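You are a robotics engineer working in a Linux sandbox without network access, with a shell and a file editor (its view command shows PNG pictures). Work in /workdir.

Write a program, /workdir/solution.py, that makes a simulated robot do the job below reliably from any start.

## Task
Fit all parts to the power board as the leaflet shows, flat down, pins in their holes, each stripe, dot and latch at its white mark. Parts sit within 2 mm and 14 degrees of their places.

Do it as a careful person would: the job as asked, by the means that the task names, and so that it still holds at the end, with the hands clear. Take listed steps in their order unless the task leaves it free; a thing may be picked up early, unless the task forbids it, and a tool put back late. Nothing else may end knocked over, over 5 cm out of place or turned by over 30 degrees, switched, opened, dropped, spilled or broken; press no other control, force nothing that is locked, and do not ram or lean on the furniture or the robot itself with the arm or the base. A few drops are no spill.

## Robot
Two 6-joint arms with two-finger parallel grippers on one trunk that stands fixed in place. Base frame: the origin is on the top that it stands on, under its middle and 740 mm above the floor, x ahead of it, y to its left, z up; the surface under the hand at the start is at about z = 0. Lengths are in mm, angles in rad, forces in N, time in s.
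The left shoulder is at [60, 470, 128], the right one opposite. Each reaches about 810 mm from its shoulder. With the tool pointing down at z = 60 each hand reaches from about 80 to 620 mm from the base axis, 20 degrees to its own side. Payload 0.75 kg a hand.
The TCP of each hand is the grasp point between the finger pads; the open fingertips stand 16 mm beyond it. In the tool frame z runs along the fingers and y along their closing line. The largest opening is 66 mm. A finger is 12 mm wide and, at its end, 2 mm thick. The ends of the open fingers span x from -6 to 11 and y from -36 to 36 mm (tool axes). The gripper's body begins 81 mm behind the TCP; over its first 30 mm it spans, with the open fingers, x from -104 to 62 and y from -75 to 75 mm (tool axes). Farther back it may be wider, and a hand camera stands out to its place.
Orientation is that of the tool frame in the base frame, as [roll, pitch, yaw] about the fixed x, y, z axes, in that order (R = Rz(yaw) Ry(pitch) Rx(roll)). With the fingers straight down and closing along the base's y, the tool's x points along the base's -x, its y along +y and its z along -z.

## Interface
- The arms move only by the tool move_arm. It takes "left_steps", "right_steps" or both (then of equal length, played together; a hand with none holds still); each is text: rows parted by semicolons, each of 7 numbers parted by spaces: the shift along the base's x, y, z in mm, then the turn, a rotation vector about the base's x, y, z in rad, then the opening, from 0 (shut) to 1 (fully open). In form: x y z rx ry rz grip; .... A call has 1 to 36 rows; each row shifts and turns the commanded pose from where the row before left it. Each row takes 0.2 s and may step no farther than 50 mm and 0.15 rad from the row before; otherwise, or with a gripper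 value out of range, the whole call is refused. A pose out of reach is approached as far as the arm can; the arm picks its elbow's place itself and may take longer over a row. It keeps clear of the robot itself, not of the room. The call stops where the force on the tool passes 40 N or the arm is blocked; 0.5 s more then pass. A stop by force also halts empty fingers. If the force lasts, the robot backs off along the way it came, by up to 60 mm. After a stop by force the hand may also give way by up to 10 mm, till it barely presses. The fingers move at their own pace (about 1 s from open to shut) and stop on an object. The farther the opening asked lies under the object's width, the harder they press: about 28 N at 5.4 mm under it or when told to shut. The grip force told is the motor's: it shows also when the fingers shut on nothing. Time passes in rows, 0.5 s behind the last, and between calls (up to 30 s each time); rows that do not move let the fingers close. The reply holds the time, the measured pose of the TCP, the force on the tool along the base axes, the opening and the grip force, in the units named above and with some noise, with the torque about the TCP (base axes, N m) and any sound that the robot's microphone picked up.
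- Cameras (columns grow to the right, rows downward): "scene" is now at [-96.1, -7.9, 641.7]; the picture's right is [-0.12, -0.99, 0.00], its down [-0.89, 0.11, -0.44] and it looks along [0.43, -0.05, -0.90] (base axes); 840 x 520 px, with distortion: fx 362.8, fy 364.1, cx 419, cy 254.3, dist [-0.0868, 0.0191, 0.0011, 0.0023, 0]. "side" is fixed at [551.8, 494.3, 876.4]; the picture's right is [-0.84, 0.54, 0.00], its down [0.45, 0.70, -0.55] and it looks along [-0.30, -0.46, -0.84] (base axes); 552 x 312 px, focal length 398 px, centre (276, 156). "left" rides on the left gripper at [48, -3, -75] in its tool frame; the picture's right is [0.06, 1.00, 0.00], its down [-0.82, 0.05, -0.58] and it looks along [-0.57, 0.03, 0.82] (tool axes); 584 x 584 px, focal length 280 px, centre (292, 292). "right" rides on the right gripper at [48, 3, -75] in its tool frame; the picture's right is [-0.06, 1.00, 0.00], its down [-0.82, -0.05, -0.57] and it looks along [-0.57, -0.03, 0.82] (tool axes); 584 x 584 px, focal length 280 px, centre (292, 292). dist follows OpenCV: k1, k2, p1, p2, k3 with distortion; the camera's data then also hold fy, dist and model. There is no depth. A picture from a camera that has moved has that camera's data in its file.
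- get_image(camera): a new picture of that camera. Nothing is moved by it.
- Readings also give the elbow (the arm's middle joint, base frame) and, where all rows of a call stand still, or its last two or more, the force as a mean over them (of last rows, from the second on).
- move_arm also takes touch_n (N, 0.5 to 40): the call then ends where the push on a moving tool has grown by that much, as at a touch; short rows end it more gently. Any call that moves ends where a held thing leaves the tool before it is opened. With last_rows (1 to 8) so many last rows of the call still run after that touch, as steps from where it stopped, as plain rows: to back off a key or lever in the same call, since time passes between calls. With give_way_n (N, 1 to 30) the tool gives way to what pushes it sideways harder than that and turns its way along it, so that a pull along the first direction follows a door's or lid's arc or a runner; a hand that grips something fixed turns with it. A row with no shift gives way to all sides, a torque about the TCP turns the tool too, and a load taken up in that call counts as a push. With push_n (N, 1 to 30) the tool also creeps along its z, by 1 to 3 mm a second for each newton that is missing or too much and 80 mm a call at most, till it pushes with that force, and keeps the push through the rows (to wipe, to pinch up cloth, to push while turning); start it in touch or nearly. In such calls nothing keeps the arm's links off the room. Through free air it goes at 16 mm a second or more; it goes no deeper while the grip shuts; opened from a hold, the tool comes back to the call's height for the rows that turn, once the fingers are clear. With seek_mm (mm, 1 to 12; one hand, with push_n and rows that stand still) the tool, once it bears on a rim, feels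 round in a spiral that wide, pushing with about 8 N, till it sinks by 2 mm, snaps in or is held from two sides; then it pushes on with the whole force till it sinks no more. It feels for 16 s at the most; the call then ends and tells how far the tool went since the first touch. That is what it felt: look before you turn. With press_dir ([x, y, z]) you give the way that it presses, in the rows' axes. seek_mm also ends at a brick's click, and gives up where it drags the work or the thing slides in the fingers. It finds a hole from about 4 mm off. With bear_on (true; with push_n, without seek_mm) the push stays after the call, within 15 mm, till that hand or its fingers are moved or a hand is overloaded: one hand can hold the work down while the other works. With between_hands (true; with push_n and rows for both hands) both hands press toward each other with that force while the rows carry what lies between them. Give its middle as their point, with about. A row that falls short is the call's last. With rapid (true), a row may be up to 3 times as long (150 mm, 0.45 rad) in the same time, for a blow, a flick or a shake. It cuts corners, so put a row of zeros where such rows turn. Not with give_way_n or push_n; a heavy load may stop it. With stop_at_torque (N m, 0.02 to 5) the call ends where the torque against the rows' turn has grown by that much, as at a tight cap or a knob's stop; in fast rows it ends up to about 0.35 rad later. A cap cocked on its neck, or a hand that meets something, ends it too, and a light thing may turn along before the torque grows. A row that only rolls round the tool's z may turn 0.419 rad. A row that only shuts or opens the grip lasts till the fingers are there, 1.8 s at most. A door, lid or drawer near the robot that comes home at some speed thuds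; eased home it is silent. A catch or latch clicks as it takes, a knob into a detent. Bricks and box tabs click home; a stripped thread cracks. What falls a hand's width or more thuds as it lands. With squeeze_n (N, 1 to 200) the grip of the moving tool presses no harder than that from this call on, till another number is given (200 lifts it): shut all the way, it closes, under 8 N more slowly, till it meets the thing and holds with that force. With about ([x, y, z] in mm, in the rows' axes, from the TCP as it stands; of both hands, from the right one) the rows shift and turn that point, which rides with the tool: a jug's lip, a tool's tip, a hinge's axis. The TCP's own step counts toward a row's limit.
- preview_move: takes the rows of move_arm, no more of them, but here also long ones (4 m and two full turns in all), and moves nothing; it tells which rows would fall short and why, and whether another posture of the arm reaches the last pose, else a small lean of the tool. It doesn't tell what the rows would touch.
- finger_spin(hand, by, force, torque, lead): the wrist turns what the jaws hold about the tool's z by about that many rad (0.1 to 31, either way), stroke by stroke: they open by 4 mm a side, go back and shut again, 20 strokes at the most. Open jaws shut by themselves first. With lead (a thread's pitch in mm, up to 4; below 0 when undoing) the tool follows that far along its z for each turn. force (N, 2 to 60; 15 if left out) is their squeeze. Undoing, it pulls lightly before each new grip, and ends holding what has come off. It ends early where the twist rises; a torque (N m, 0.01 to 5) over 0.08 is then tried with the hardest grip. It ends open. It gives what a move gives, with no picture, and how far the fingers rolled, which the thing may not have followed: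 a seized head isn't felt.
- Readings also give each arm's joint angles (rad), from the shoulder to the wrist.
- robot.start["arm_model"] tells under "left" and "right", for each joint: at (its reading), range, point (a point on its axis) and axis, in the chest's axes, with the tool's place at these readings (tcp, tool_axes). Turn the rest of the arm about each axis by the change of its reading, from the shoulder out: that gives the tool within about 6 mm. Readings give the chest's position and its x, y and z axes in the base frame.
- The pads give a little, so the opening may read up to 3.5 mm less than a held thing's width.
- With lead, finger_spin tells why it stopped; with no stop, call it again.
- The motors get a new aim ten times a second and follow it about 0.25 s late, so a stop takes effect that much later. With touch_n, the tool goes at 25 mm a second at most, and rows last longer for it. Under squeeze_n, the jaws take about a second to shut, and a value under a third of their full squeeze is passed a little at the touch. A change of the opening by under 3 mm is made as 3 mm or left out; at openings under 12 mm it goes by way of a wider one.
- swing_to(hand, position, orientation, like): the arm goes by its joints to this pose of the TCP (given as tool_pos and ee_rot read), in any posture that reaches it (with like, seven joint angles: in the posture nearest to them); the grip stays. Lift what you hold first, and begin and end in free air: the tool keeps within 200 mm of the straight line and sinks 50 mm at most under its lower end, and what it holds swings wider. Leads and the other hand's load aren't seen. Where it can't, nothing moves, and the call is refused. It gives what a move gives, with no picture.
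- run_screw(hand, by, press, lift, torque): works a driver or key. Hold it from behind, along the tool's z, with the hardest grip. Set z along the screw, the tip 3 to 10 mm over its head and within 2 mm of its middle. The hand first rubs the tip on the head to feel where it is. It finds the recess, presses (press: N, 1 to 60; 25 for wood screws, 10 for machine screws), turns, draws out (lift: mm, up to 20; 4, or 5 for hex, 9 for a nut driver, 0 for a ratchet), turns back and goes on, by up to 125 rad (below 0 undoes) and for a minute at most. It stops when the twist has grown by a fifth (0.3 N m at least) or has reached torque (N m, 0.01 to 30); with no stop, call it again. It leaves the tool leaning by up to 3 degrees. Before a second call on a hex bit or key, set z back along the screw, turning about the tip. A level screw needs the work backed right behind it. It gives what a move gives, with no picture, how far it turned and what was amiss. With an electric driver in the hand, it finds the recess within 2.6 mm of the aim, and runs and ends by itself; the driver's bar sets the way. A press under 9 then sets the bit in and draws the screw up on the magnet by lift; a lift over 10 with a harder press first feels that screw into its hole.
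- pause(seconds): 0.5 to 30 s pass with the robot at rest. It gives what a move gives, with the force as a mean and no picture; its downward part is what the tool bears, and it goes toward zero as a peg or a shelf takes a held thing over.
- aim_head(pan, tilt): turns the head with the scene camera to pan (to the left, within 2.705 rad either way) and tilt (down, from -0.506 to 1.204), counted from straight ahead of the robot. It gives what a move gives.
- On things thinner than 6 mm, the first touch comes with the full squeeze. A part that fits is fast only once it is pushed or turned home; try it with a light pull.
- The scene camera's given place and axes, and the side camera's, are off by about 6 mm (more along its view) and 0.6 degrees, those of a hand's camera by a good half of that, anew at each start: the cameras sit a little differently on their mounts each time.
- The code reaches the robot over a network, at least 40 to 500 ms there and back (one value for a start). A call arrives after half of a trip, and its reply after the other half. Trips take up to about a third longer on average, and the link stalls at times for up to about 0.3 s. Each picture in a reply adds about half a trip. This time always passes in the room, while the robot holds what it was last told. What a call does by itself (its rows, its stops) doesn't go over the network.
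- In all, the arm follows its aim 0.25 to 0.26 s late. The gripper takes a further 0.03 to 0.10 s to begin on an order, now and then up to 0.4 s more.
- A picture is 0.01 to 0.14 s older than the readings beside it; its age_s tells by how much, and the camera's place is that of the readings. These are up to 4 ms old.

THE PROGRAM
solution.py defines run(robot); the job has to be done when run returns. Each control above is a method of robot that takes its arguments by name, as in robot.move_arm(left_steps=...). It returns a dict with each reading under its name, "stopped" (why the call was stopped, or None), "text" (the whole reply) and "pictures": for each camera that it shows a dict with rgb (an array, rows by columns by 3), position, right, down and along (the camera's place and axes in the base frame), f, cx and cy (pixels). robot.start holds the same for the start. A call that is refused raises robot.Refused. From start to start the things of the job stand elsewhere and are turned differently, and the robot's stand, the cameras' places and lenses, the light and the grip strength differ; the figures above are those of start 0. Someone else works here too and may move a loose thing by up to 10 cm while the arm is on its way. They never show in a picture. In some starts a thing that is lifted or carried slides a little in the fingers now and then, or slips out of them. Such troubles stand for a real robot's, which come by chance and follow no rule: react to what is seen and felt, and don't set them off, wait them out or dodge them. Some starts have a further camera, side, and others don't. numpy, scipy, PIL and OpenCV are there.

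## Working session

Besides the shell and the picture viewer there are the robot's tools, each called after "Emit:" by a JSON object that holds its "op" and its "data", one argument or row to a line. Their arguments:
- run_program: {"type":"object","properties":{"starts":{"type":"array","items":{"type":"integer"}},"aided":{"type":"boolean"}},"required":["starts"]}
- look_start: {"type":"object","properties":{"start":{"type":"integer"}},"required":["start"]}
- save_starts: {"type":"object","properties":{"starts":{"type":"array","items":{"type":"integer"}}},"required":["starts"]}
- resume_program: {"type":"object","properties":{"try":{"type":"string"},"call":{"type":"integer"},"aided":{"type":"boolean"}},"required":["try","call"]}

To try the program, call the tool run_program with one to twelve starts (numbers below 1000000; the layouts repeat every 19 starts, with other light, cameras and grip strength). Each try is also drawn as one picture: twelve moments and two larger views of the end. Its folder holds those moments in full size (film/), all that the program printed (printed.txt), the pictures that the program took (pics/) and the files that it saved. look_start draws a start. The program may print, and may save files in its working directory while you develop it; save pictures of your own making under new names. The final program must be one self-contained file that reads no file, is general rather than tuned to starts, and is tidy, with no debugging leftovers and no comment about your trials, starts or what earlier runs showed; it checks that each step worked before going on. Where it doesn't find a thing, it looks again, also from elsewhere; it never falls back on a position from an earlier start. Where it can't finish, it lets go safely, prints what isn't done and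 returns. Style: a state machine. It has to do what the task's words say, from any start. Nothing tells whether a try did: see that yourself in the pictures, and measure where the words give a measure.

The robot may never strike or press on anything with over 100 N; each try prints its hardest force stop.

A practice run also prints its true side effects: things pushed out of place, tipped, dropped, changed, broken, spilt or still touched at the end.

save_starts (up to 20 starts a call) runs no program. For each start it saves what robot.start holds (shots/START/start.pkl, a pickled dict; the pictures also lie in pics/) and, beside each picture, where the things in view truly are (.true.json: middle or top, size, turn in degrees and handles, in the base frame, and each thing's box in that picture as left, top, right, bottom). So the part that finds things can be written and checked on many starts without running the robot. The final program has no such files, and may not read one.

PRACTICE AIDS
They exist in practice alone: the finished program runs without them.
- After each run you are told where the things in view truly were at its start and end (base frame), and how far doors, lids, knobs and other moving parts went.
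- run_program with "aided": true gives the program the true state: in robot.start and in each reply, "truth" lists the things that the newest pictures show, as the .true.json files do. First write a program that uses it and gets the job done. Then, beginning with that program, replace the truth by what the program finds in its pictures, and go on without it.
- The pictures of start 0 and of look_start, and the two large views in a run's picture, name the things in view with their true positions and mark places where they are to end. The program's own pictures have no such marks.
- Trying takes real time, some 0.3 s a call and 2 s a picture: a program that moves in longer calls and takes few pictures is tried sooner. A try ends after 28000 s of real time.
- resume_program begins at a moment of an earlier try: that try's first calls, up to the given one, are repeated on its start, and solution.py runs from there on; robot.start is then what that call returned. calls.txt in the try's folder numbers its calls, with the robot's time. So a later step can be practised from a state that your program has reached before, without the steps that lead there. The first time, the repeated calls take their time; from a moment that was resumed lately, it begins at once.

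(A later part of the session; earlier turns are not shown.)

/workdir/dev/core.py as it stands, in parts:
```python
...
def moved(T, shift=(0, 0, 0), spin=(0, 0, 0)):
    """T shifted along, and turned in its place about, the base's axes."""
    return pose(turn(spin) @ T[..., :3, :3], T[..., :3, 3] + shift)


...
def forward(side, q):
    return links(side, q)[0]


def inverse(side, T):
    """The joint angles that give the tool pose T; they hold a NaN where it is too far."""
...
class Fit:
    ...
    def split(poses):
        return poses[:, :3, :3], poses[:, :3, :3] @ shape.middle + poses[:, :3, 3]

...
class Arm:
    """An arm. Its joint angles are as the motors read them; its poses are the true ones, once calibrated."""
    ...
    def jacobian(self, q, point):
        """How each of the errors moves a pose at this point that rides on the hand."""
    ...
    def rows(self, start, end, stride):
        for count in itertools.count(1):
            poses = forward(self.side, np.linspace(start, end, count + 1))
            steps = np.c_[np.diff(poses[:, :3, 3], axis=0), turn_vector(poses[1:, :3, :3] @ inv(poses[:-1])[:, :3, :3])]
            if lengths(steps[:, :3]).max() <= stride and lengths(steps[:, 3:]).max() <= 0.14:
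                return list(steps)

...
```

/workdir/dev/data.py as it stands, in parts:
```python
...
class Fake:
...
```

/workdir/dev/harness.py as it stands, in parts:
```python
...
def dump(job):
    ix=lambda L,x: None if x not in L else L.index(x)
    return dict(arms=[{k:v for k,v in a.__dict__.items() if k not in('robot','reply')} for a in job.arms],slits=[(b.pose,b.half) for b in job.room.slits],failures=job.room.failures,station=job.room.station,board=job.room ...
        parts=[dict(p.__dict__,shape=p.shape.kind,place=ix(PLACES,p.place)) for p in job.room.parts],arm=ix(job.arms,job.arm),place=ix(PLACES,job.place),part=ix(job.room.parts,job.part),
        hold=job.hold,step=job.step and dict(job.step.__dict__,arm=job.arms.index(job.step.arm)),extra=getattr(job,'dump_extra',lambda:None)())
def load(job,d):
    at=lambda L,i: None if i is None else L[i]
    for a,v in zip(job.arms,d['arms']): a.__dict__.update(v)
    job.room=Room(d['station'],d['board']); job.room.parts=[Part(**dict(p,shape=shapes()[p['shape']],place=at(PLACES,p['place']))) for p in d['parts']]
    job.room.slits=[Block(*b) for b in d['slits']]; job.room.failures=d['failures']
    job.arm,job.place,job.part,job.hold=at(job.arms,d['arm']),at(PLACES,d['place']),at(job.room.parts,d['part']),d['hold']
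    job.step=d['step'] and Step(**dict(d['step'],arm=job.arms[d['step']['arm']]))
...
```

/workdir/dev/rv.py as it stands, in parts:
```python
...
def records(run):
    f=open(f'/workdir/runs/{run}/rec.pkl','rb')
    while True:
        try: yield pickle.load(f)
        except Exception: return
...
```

View /workdir/runs/020_start2/film.png

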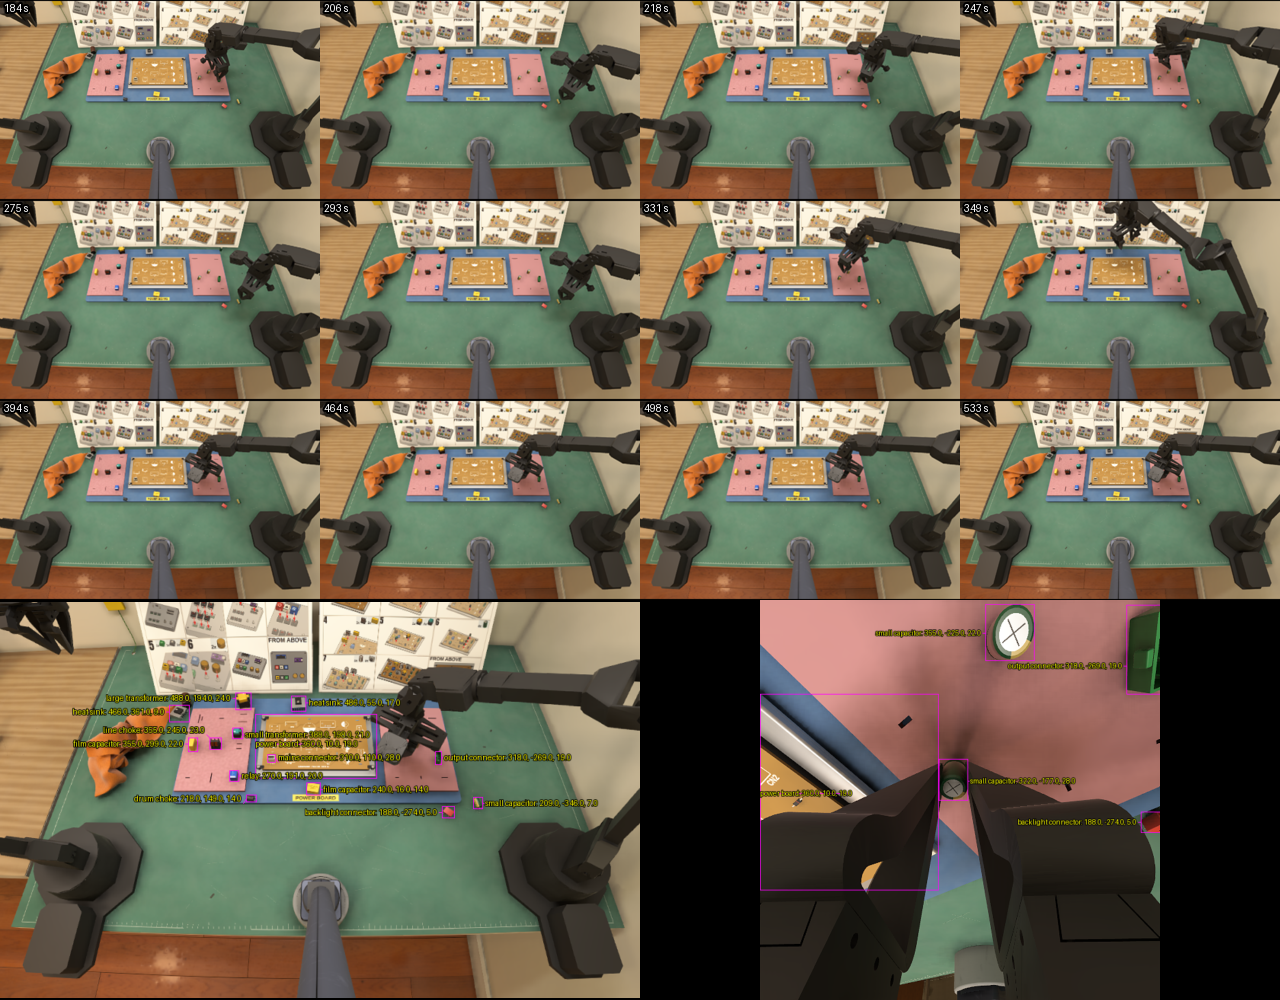

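```bash
cd /workdir/dev; export PYTHONPATH=.:$PYTHONPATH; cat > ../tmp/k1.py <<'E'
from rv import *
R=list(records('020_start2')); C=[r for r in R if r[0]=='call']
st=pickle.load(open('/workdir/shots/2/start.pkl','rb')); arm=Arm(Fake(st),'right')
def tq(o):
    q=np.delete(o['right_joint angles'],2); T=forward(-1,q); J=arm.jacobian(q,T[:3,3])[:,6:12]
    return q,-(J.T@np.r_[np.array(o['right_wrist_force'])/1000,o['right_torque']])
# integrate the command from a stop (command = measured)
cmd=None; rows=[]
for r in C:
    o=r[4]; q,t=tq(o)
    if o.get('stopped'): cmd=forward(-1,q); print(r[1],'stop',t); continue
    if cmd is None: continue
    if r[2]=='move_arm' and 'right_steps' in r[3]:
        for s in r[3]['right_steps'].split(';'):
            s=np.array(s.split(),float); cmd=moved(cmd,s[:3],s[3:6])
    e=inverse(-1,cmd)-q
    if r[1]>158: rows.append((r[1],q,e,t,r[2]))
for n,q,e,t,k in rows[-62:]: print(n,k[:2],(e*1000).round(0),t.round(2),q[:3].round(2))
pickle.dump(rows,open('/workdir/tmp/k.pkl','wb'))
E
python3 ../tmp/k1.py
```

```text
105 stop [ 0.28 -0.59 -1.65  0.14 -0.4  -0.02]
106 stop [-0.01  0.34  1.37 -0.    0.34  0.01]
120 stop [ 0.02 -0.04  0.65 -0.03  0.28 -0.03]
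128 stop [ 0.   -0.42 -0.96  0.06 -0.1   0.05]
129 stop [-0.06  0.02  0.28 -0.07  0.08 -0.02]
137 stop [ 0.11 -0.66 -1.76 -0.03 -0.34 -0.02]
138 stop [ 0.03  0.2   0.89  0.01  0.47 -0.01]
139 stop [-0.08 -0.02 -0.09 -0.09 -0.14 -0.01]
147 stop [-0.12 -0.54 -0.08 -0.14  0.7  -0.  ]
148 stop [-0.08  0.51  1.4   0.03  0.22  0.04]
157 stop [0.06 0.14 0.64 0.05 0.1  0.02]
158 stop [ 0.01 -0.28  1.25 -0.01  0.93 -0.02]
160 mo [ 9. 20. -4.  3. -1. -3.] [ 0.18  0.68  0.88  0.17 -0.15  0.  ] [ 0.9  -0.12  2.26]
162 mo [  5.  -7.   1.  -3. -13.  -1.] [-0.32 -0.28 -2.18  0.04 -0.99 -0.05] [0.88 0.09 2.05]
164 mo [  3. -36.  21.   1. -20.  -0.] [ 0.01 -0.08  2.14  0.17  1.24 -0.03] [ 1.16 -0.08  2.23]
166 mo [-10. -73.   9.   3.   6. -10.] [-0.75 -0.81  5.67 -0.48  4.97  0.03] [ 0.79 -0.42  2.4 ]
167 mo [ -7. -64.  13.  -4.   9.  -7.] [-0.04  0.36  0.24 -0.1   0.11 -0.01] [ 0.79 -0.41  2.4 ]
168 mo [ -9. -65.  19.  -0.   8.  -1.] [-0.11  0.75  1.07  0.    0.25  0.03] [ 0.79 -0.4   2.4 ]
169 mo [ -8. -71.  11.   3.   8.  -4.] [-0.21  0.4   1.03 -0.15  0.17 -0.01] [ 0.78 -0.39  2.4 ]
170 mo [ -6. -77.   9.  -1.  13.   6.] [-0.3   0.08  0.88 -0.2   0.82  0.04] [ 0.78 -0.39  2.4 ]
171 mo [-15. -89.   5.   3.  10.  -4.] [-0.23 -0.54  0.16 -0.3   0.89 -0.01] [ 0.76 -0.43  2.4 ]
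172 mo [   4. -114.   -0.    3.    9.   -1.] [ 0.4  -1.35  1.86  0.5   2.85  0.01] [ 0.76 -0.43  2.4 ]
173 mo [  -1. -152.    1.    5.    6.   -9.] [-0.13 -0.7   2.31 -0.1   2.08 -0.01] [ 0.76 -0.43  2.4 ]
174 mo [  -3. -171.   -2.    7.    5.   -8.] [-0.18 -1.25  3.35 -0.1   3.26  0.  ] [ 0.76 -0.43  2.4 ]
175 mo [  -4. -167.    2.    9.   13.  -16.] [ 0.14  0.58  0.69  0.02  0.17 -0.04] [ 0.77 -0.42  2.4 ]
176 mo [  -3. -188.    0.    9.    7.  -14.] [0.04 0.09 1.99 0.04 1.04 0.01] [ 0.77 -0.42  2.41]
177 mo [   2. -124.   44.    9. -100.   -9.] [ 0.02 -0.26 -2.56  0.08 -1.76  0.02] [0.79 0.15 1.82]
178 mo [  -2. -129.   53.    9.  -99.  -17.] [ 0.28 -0.63 -2.88  0.01 -1.71 -0.03] [0.79 0.16 1.79]
179 mo [  -2. -126.   50.   15.  -90.  -20.] [ 0.21 -0.63 -2.84  0.06 -1.49 -0.02] [0.79 0.18 1.77]
180 mo [  -6. -135.   65.   19. -103.  -19.] [-0.22 -0.18 -2.17 -0.1  -1.41 -0.02] [0.79 0.21 1.76]
181 mo [  -6. -147.   78.   22. -109.  -24.] [ 0.02  0.58  0.8   0.07  0.12 -0.02] [0.79 0.21 1.76]
182 mo [  -1. -136.   71.   16. -101.  -13.] [ 0.05  0.37 -0.89  0.07 -0.75  0.01] [0.79 0.21 1.76]
183 mo [  -3. -135.   69.   22.  -98.  -23.] [ 0.48  0.19 -1.34  0.09 -0.82 -0.06] [0.8  0.22 1.76]
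184 mo [  -4. -138.   72.   22. -110.  -15.] [-0.22 -0.37 -2.55 -0.03 -1.5   0.03] [0.8  0.22 1.74]
185 mo [  -6. -133.   83.   25. -112.  -29.] [ 0.13  1.44  1.31  0.09  0.05 -0.04] [0.8  0.23 1.75]
186 mo [  -2. -136.   73.   21. -111.  -17.] [ 0.19 -0.91 -2.77  0.14 -1.64  0.01] [0.81 0.23 1.75]
187 mo [  -1. -137.   72.   22. -110.  -14.] [-0.   -0.06 -1.14  0.09 -0.88  0.06] [0.81 0.24 1.74]
188 mo [   9. -197.  233.  -11. -210.   10.] [-0.11 -1.9  -3.73 -0.07 -3.34  0.04] [0.89 0.88 0.62]
189 mo [   8. -234.  277.   -7. -237.    0.] [ 0.32 -2.27 -2.73  0.16 -2.03 -0.  ] [0.9  0.88 0.53]
190 mo [   1. -225.  290.  -13. -250.   10.] [-0.09 -0.49 -1.03 -0.11 -1.13  0.05] [0.9  0.88 0.51]
191 mo [   2. -225.  299.   -9. -252.    1.] [-0.13 -0.53 -1.57 -0.13 -1.84 -0.02] [0.9  0.88 0.51]
192 mo [   1. -248.  314.   -6. -259.    1.] [-0.36 -2.2  -2.61 -0.05 -2.04 -0.01] [0.9  0.88 0.47]
193 mo [   5. -258.  290.    2. -247.   -4.] [ 0.31  2.03  3.9   0.2   3.94 -0.01] [0.9  0.88 0.49]
194 mo [   7. -260.  280.  -12. -245.    5.] [ 0.84 -1.71 -0.75  0.22  0.14  0.05] [0.9  0.88 0.48]
195 mo [  -1. -257.  326.   -9. -267.    2.] [0.42 1.12 2.17 0.09 2.38 0.03] [0.9  0.87 0.41]
196 mo [   1. -251.  302.   -4. -251.    4.] [-0.01 -1.58 -0.89  0.08 -0.06  0.01] [0.89 0.87 0.44]
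197 mo [   2. -253.  316.   -4. -261.    6.] [-0.47  1.56  2.35 -0.15  2.28  0.03] [0.89 0.87 0.42]
198 mo [   5. -247.  351.  -14. -282.   10.] [ 0.04 -1.99 -2.77 -0.08 -2.67  0.03] [0.87 0.88 0.39]
199 mo [ -13. -206.  133.   32. -125.  -15.] [-0.19  0.42  3.23  0.01  2.3  -0.02] [0.85 0.67 1.2 ]
201 mo [   8. -179.   82.  -26. -103.    9.] [-0.13 -0.28  1.78  0.08  1.14  0.03] [0.96 0.04 2.07]
203 mo [  76.  -65.   -3. -146.   55.   89.] [ 0.9  -0.76 -2.66  0.03 -1.33  0.02] [1.06 0.3  1.7 ]
205 mo [ -81.  -59.  -76.  173.  143. -154.] [-0.18 -0.1   2.52 -0.02  1.59 -0.01] [0.86 0.21 1.83]
206 mo [ -74.  -31.  -60.  171.  133. -153.] [ 0.02  1.09  0.74  0.03 -0.13 -0.01] [0.86 0.26 1.85]
207 mo [ -77.  -34.  -63.  173.  139. -157.] [-0.16  1.36  1.24 -0.04  0.11  0.  ] [0.86 0.28 1.87]
208 mo [ -72.  -35.  -73.  173.  137. -153.] [-0.01 -0.41 -2.49  0.05 -1.61  0.05] [0.86 0.3  1.86]
209 mo [ -72.  -37.  -71.  171.  135. -153.] [ 0.3   1.49 -1.42  0.13 -1.48 -0.01] [0.86 0.3  1.86]
211 mo [ -74.  -83.  -80.  175.  151. -153.] [-0.42 -6.22 -3.02 -0.18  0.93  0.03] [0.86 0.3  1.85]
213 pa [ -74.  -78.  -78.  175.  145. -153.] [ 0.39 -5.11 -2.2   0.15  0.85  0.03] [0.86 0.3  1.85]
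215 mo [ -75.  -71.  -82.  175.  144. -154.] [ 0.26 -5.73 -4.52  0.09 -0.44  0.02] [0.86 0.3  1.85]
216 pa [ -74.  -71.  -80.  175.  143. -154.] [-0.17 -5.58 -4.07 -0.12 -0.26  0.01] [0.86 0.3  1.85]
218 mo [ -74.  -72.  -75.  175.  140. -154.] [ 0.04 -3.45 -1.2   0.02  0.49  0.  ] [0.86 0.3  1.85]
219 pa [ -74.  -68.  -79.  175.  143. -154.] [ 0.47 -4.24 -2.19  0.15  0.29 -0.03] [0.86 0.29 1.85]
221 mo [ -75.  -66.  -83.  175.  145. -155.] [ 0.19 -4.82 -2.67  0.04  0.23  0.01] [0.86 0.29 1.85]
222 pa [ -75.  -65.  -83.  175.  147. -155.] [ 0.66 -4.4  -2.9   0.23 -0.08  0.  ] [0.86 0.29 1.85]
224 mo [ -76.  -66.  -84.  175.  146. -156.] [ 0.01 -5.39 -4.17 -0.02 -0.34  0.01] [0.86 0.29 1.85]
225 pa [ -76.  -66.  -82.  175.  144. -156.] [ 0.24 -4.86 -3.82  0.08 -0.42  0.03] [0.86 0.29 1.85]
227 mo [ -77.  -69.  -78.  174.  143. -157.] [-0.44 -3.3  -0.97 -0.18  0.61  0.01] [0.86 0.29 1.85]
228 pa [ -77.  -67.  -82.  174.  147. -155.] [-0.33 -3.84 -1.87 -0.13  0.36  0.02] [0.86 0.29 1.85]
230 mo [ -76.  -66.  -86.  174.  150. -154.] [-0.72 -4.45 -3.3  -0.32 -0.2  -0.02] [0.86 0.29 1.85]
231 pa [ -76.  -66.  -84.  174.  148. -154.] [-0.75 -4.25 -2.88 -0.35 -0.08  0.01] [0.86 0.29 1.85]
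233 mo [ -74.  -67.  -84.  174.  149. -152.] [ 0.38 -5.12 -3.87  0.07 -0.2  -0.02] [0.86 0.29 1.85]
234 pa [ -74.  -67.  -82.  174.  146. -152.] [ 0.29 -4.75 -3.41  0.01 -0.19 -0.05] [0.86 0.29 1.85]
236 mo [ -75.  -69.  -80.  174.  146. -152.] [-0.12 -4.42 -2.42 -0.03  0.21  0.05] [0.86 0.29 1.85]
237 pa [ -75.  -65.  -80.  174.  147. -152.] [ 0.2  -1.13  0.01  0.12  0.48  0.  ] [0.86 0.28 1.85]
```

```bash
cd /workdir; wc -l src/*.py; ls dev runs | head -120
```

```text
    16 src/00_head.py
   175 src/10_geometry.py
   207 src/20_board.py
   247 src/30_parts.py
    53 src/35_colours.py
   276 src/40_vision.py
   127 src/45_room.py
   247 src/50_arm.py
   158 src/55_survey.py
   256 src/60_plan.py
   448 src/70_job.py
  2210 total
dev:
__pycache__
build.py
core.py
data.py
drv.py
e1.py
go.sh
harness.py
kin.py
rv.py
x1.py
x2.py
x3.py
x4.py
xcommon.py

runs:
002_start2
003_start0
004_start0
004_start1
004_start17
005_start0
006_start0
007_start0
007_start1
007_start17
007_start8
008_start1
009_start1
009_start4
010_start1
010_start2
010_start3
011_start0
011_start1
011_start2
011_start3
012_start0
012_start10
012_start11
012_start12
012_start2
012_start3
012_start4
012_start5
012_start6
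012_start7
012_start8
012_start9
013_start0
013_start10
013_start13
013_start14
013_start15
013_start16
013_start17
013_start18
013_start2
013_start7
013_start9
014_start0
014_start1
014_start4
015_start1
015_start2
015_start4
015_start8
016_start2
017_start2
018_start2
019_start2
020_start2
```

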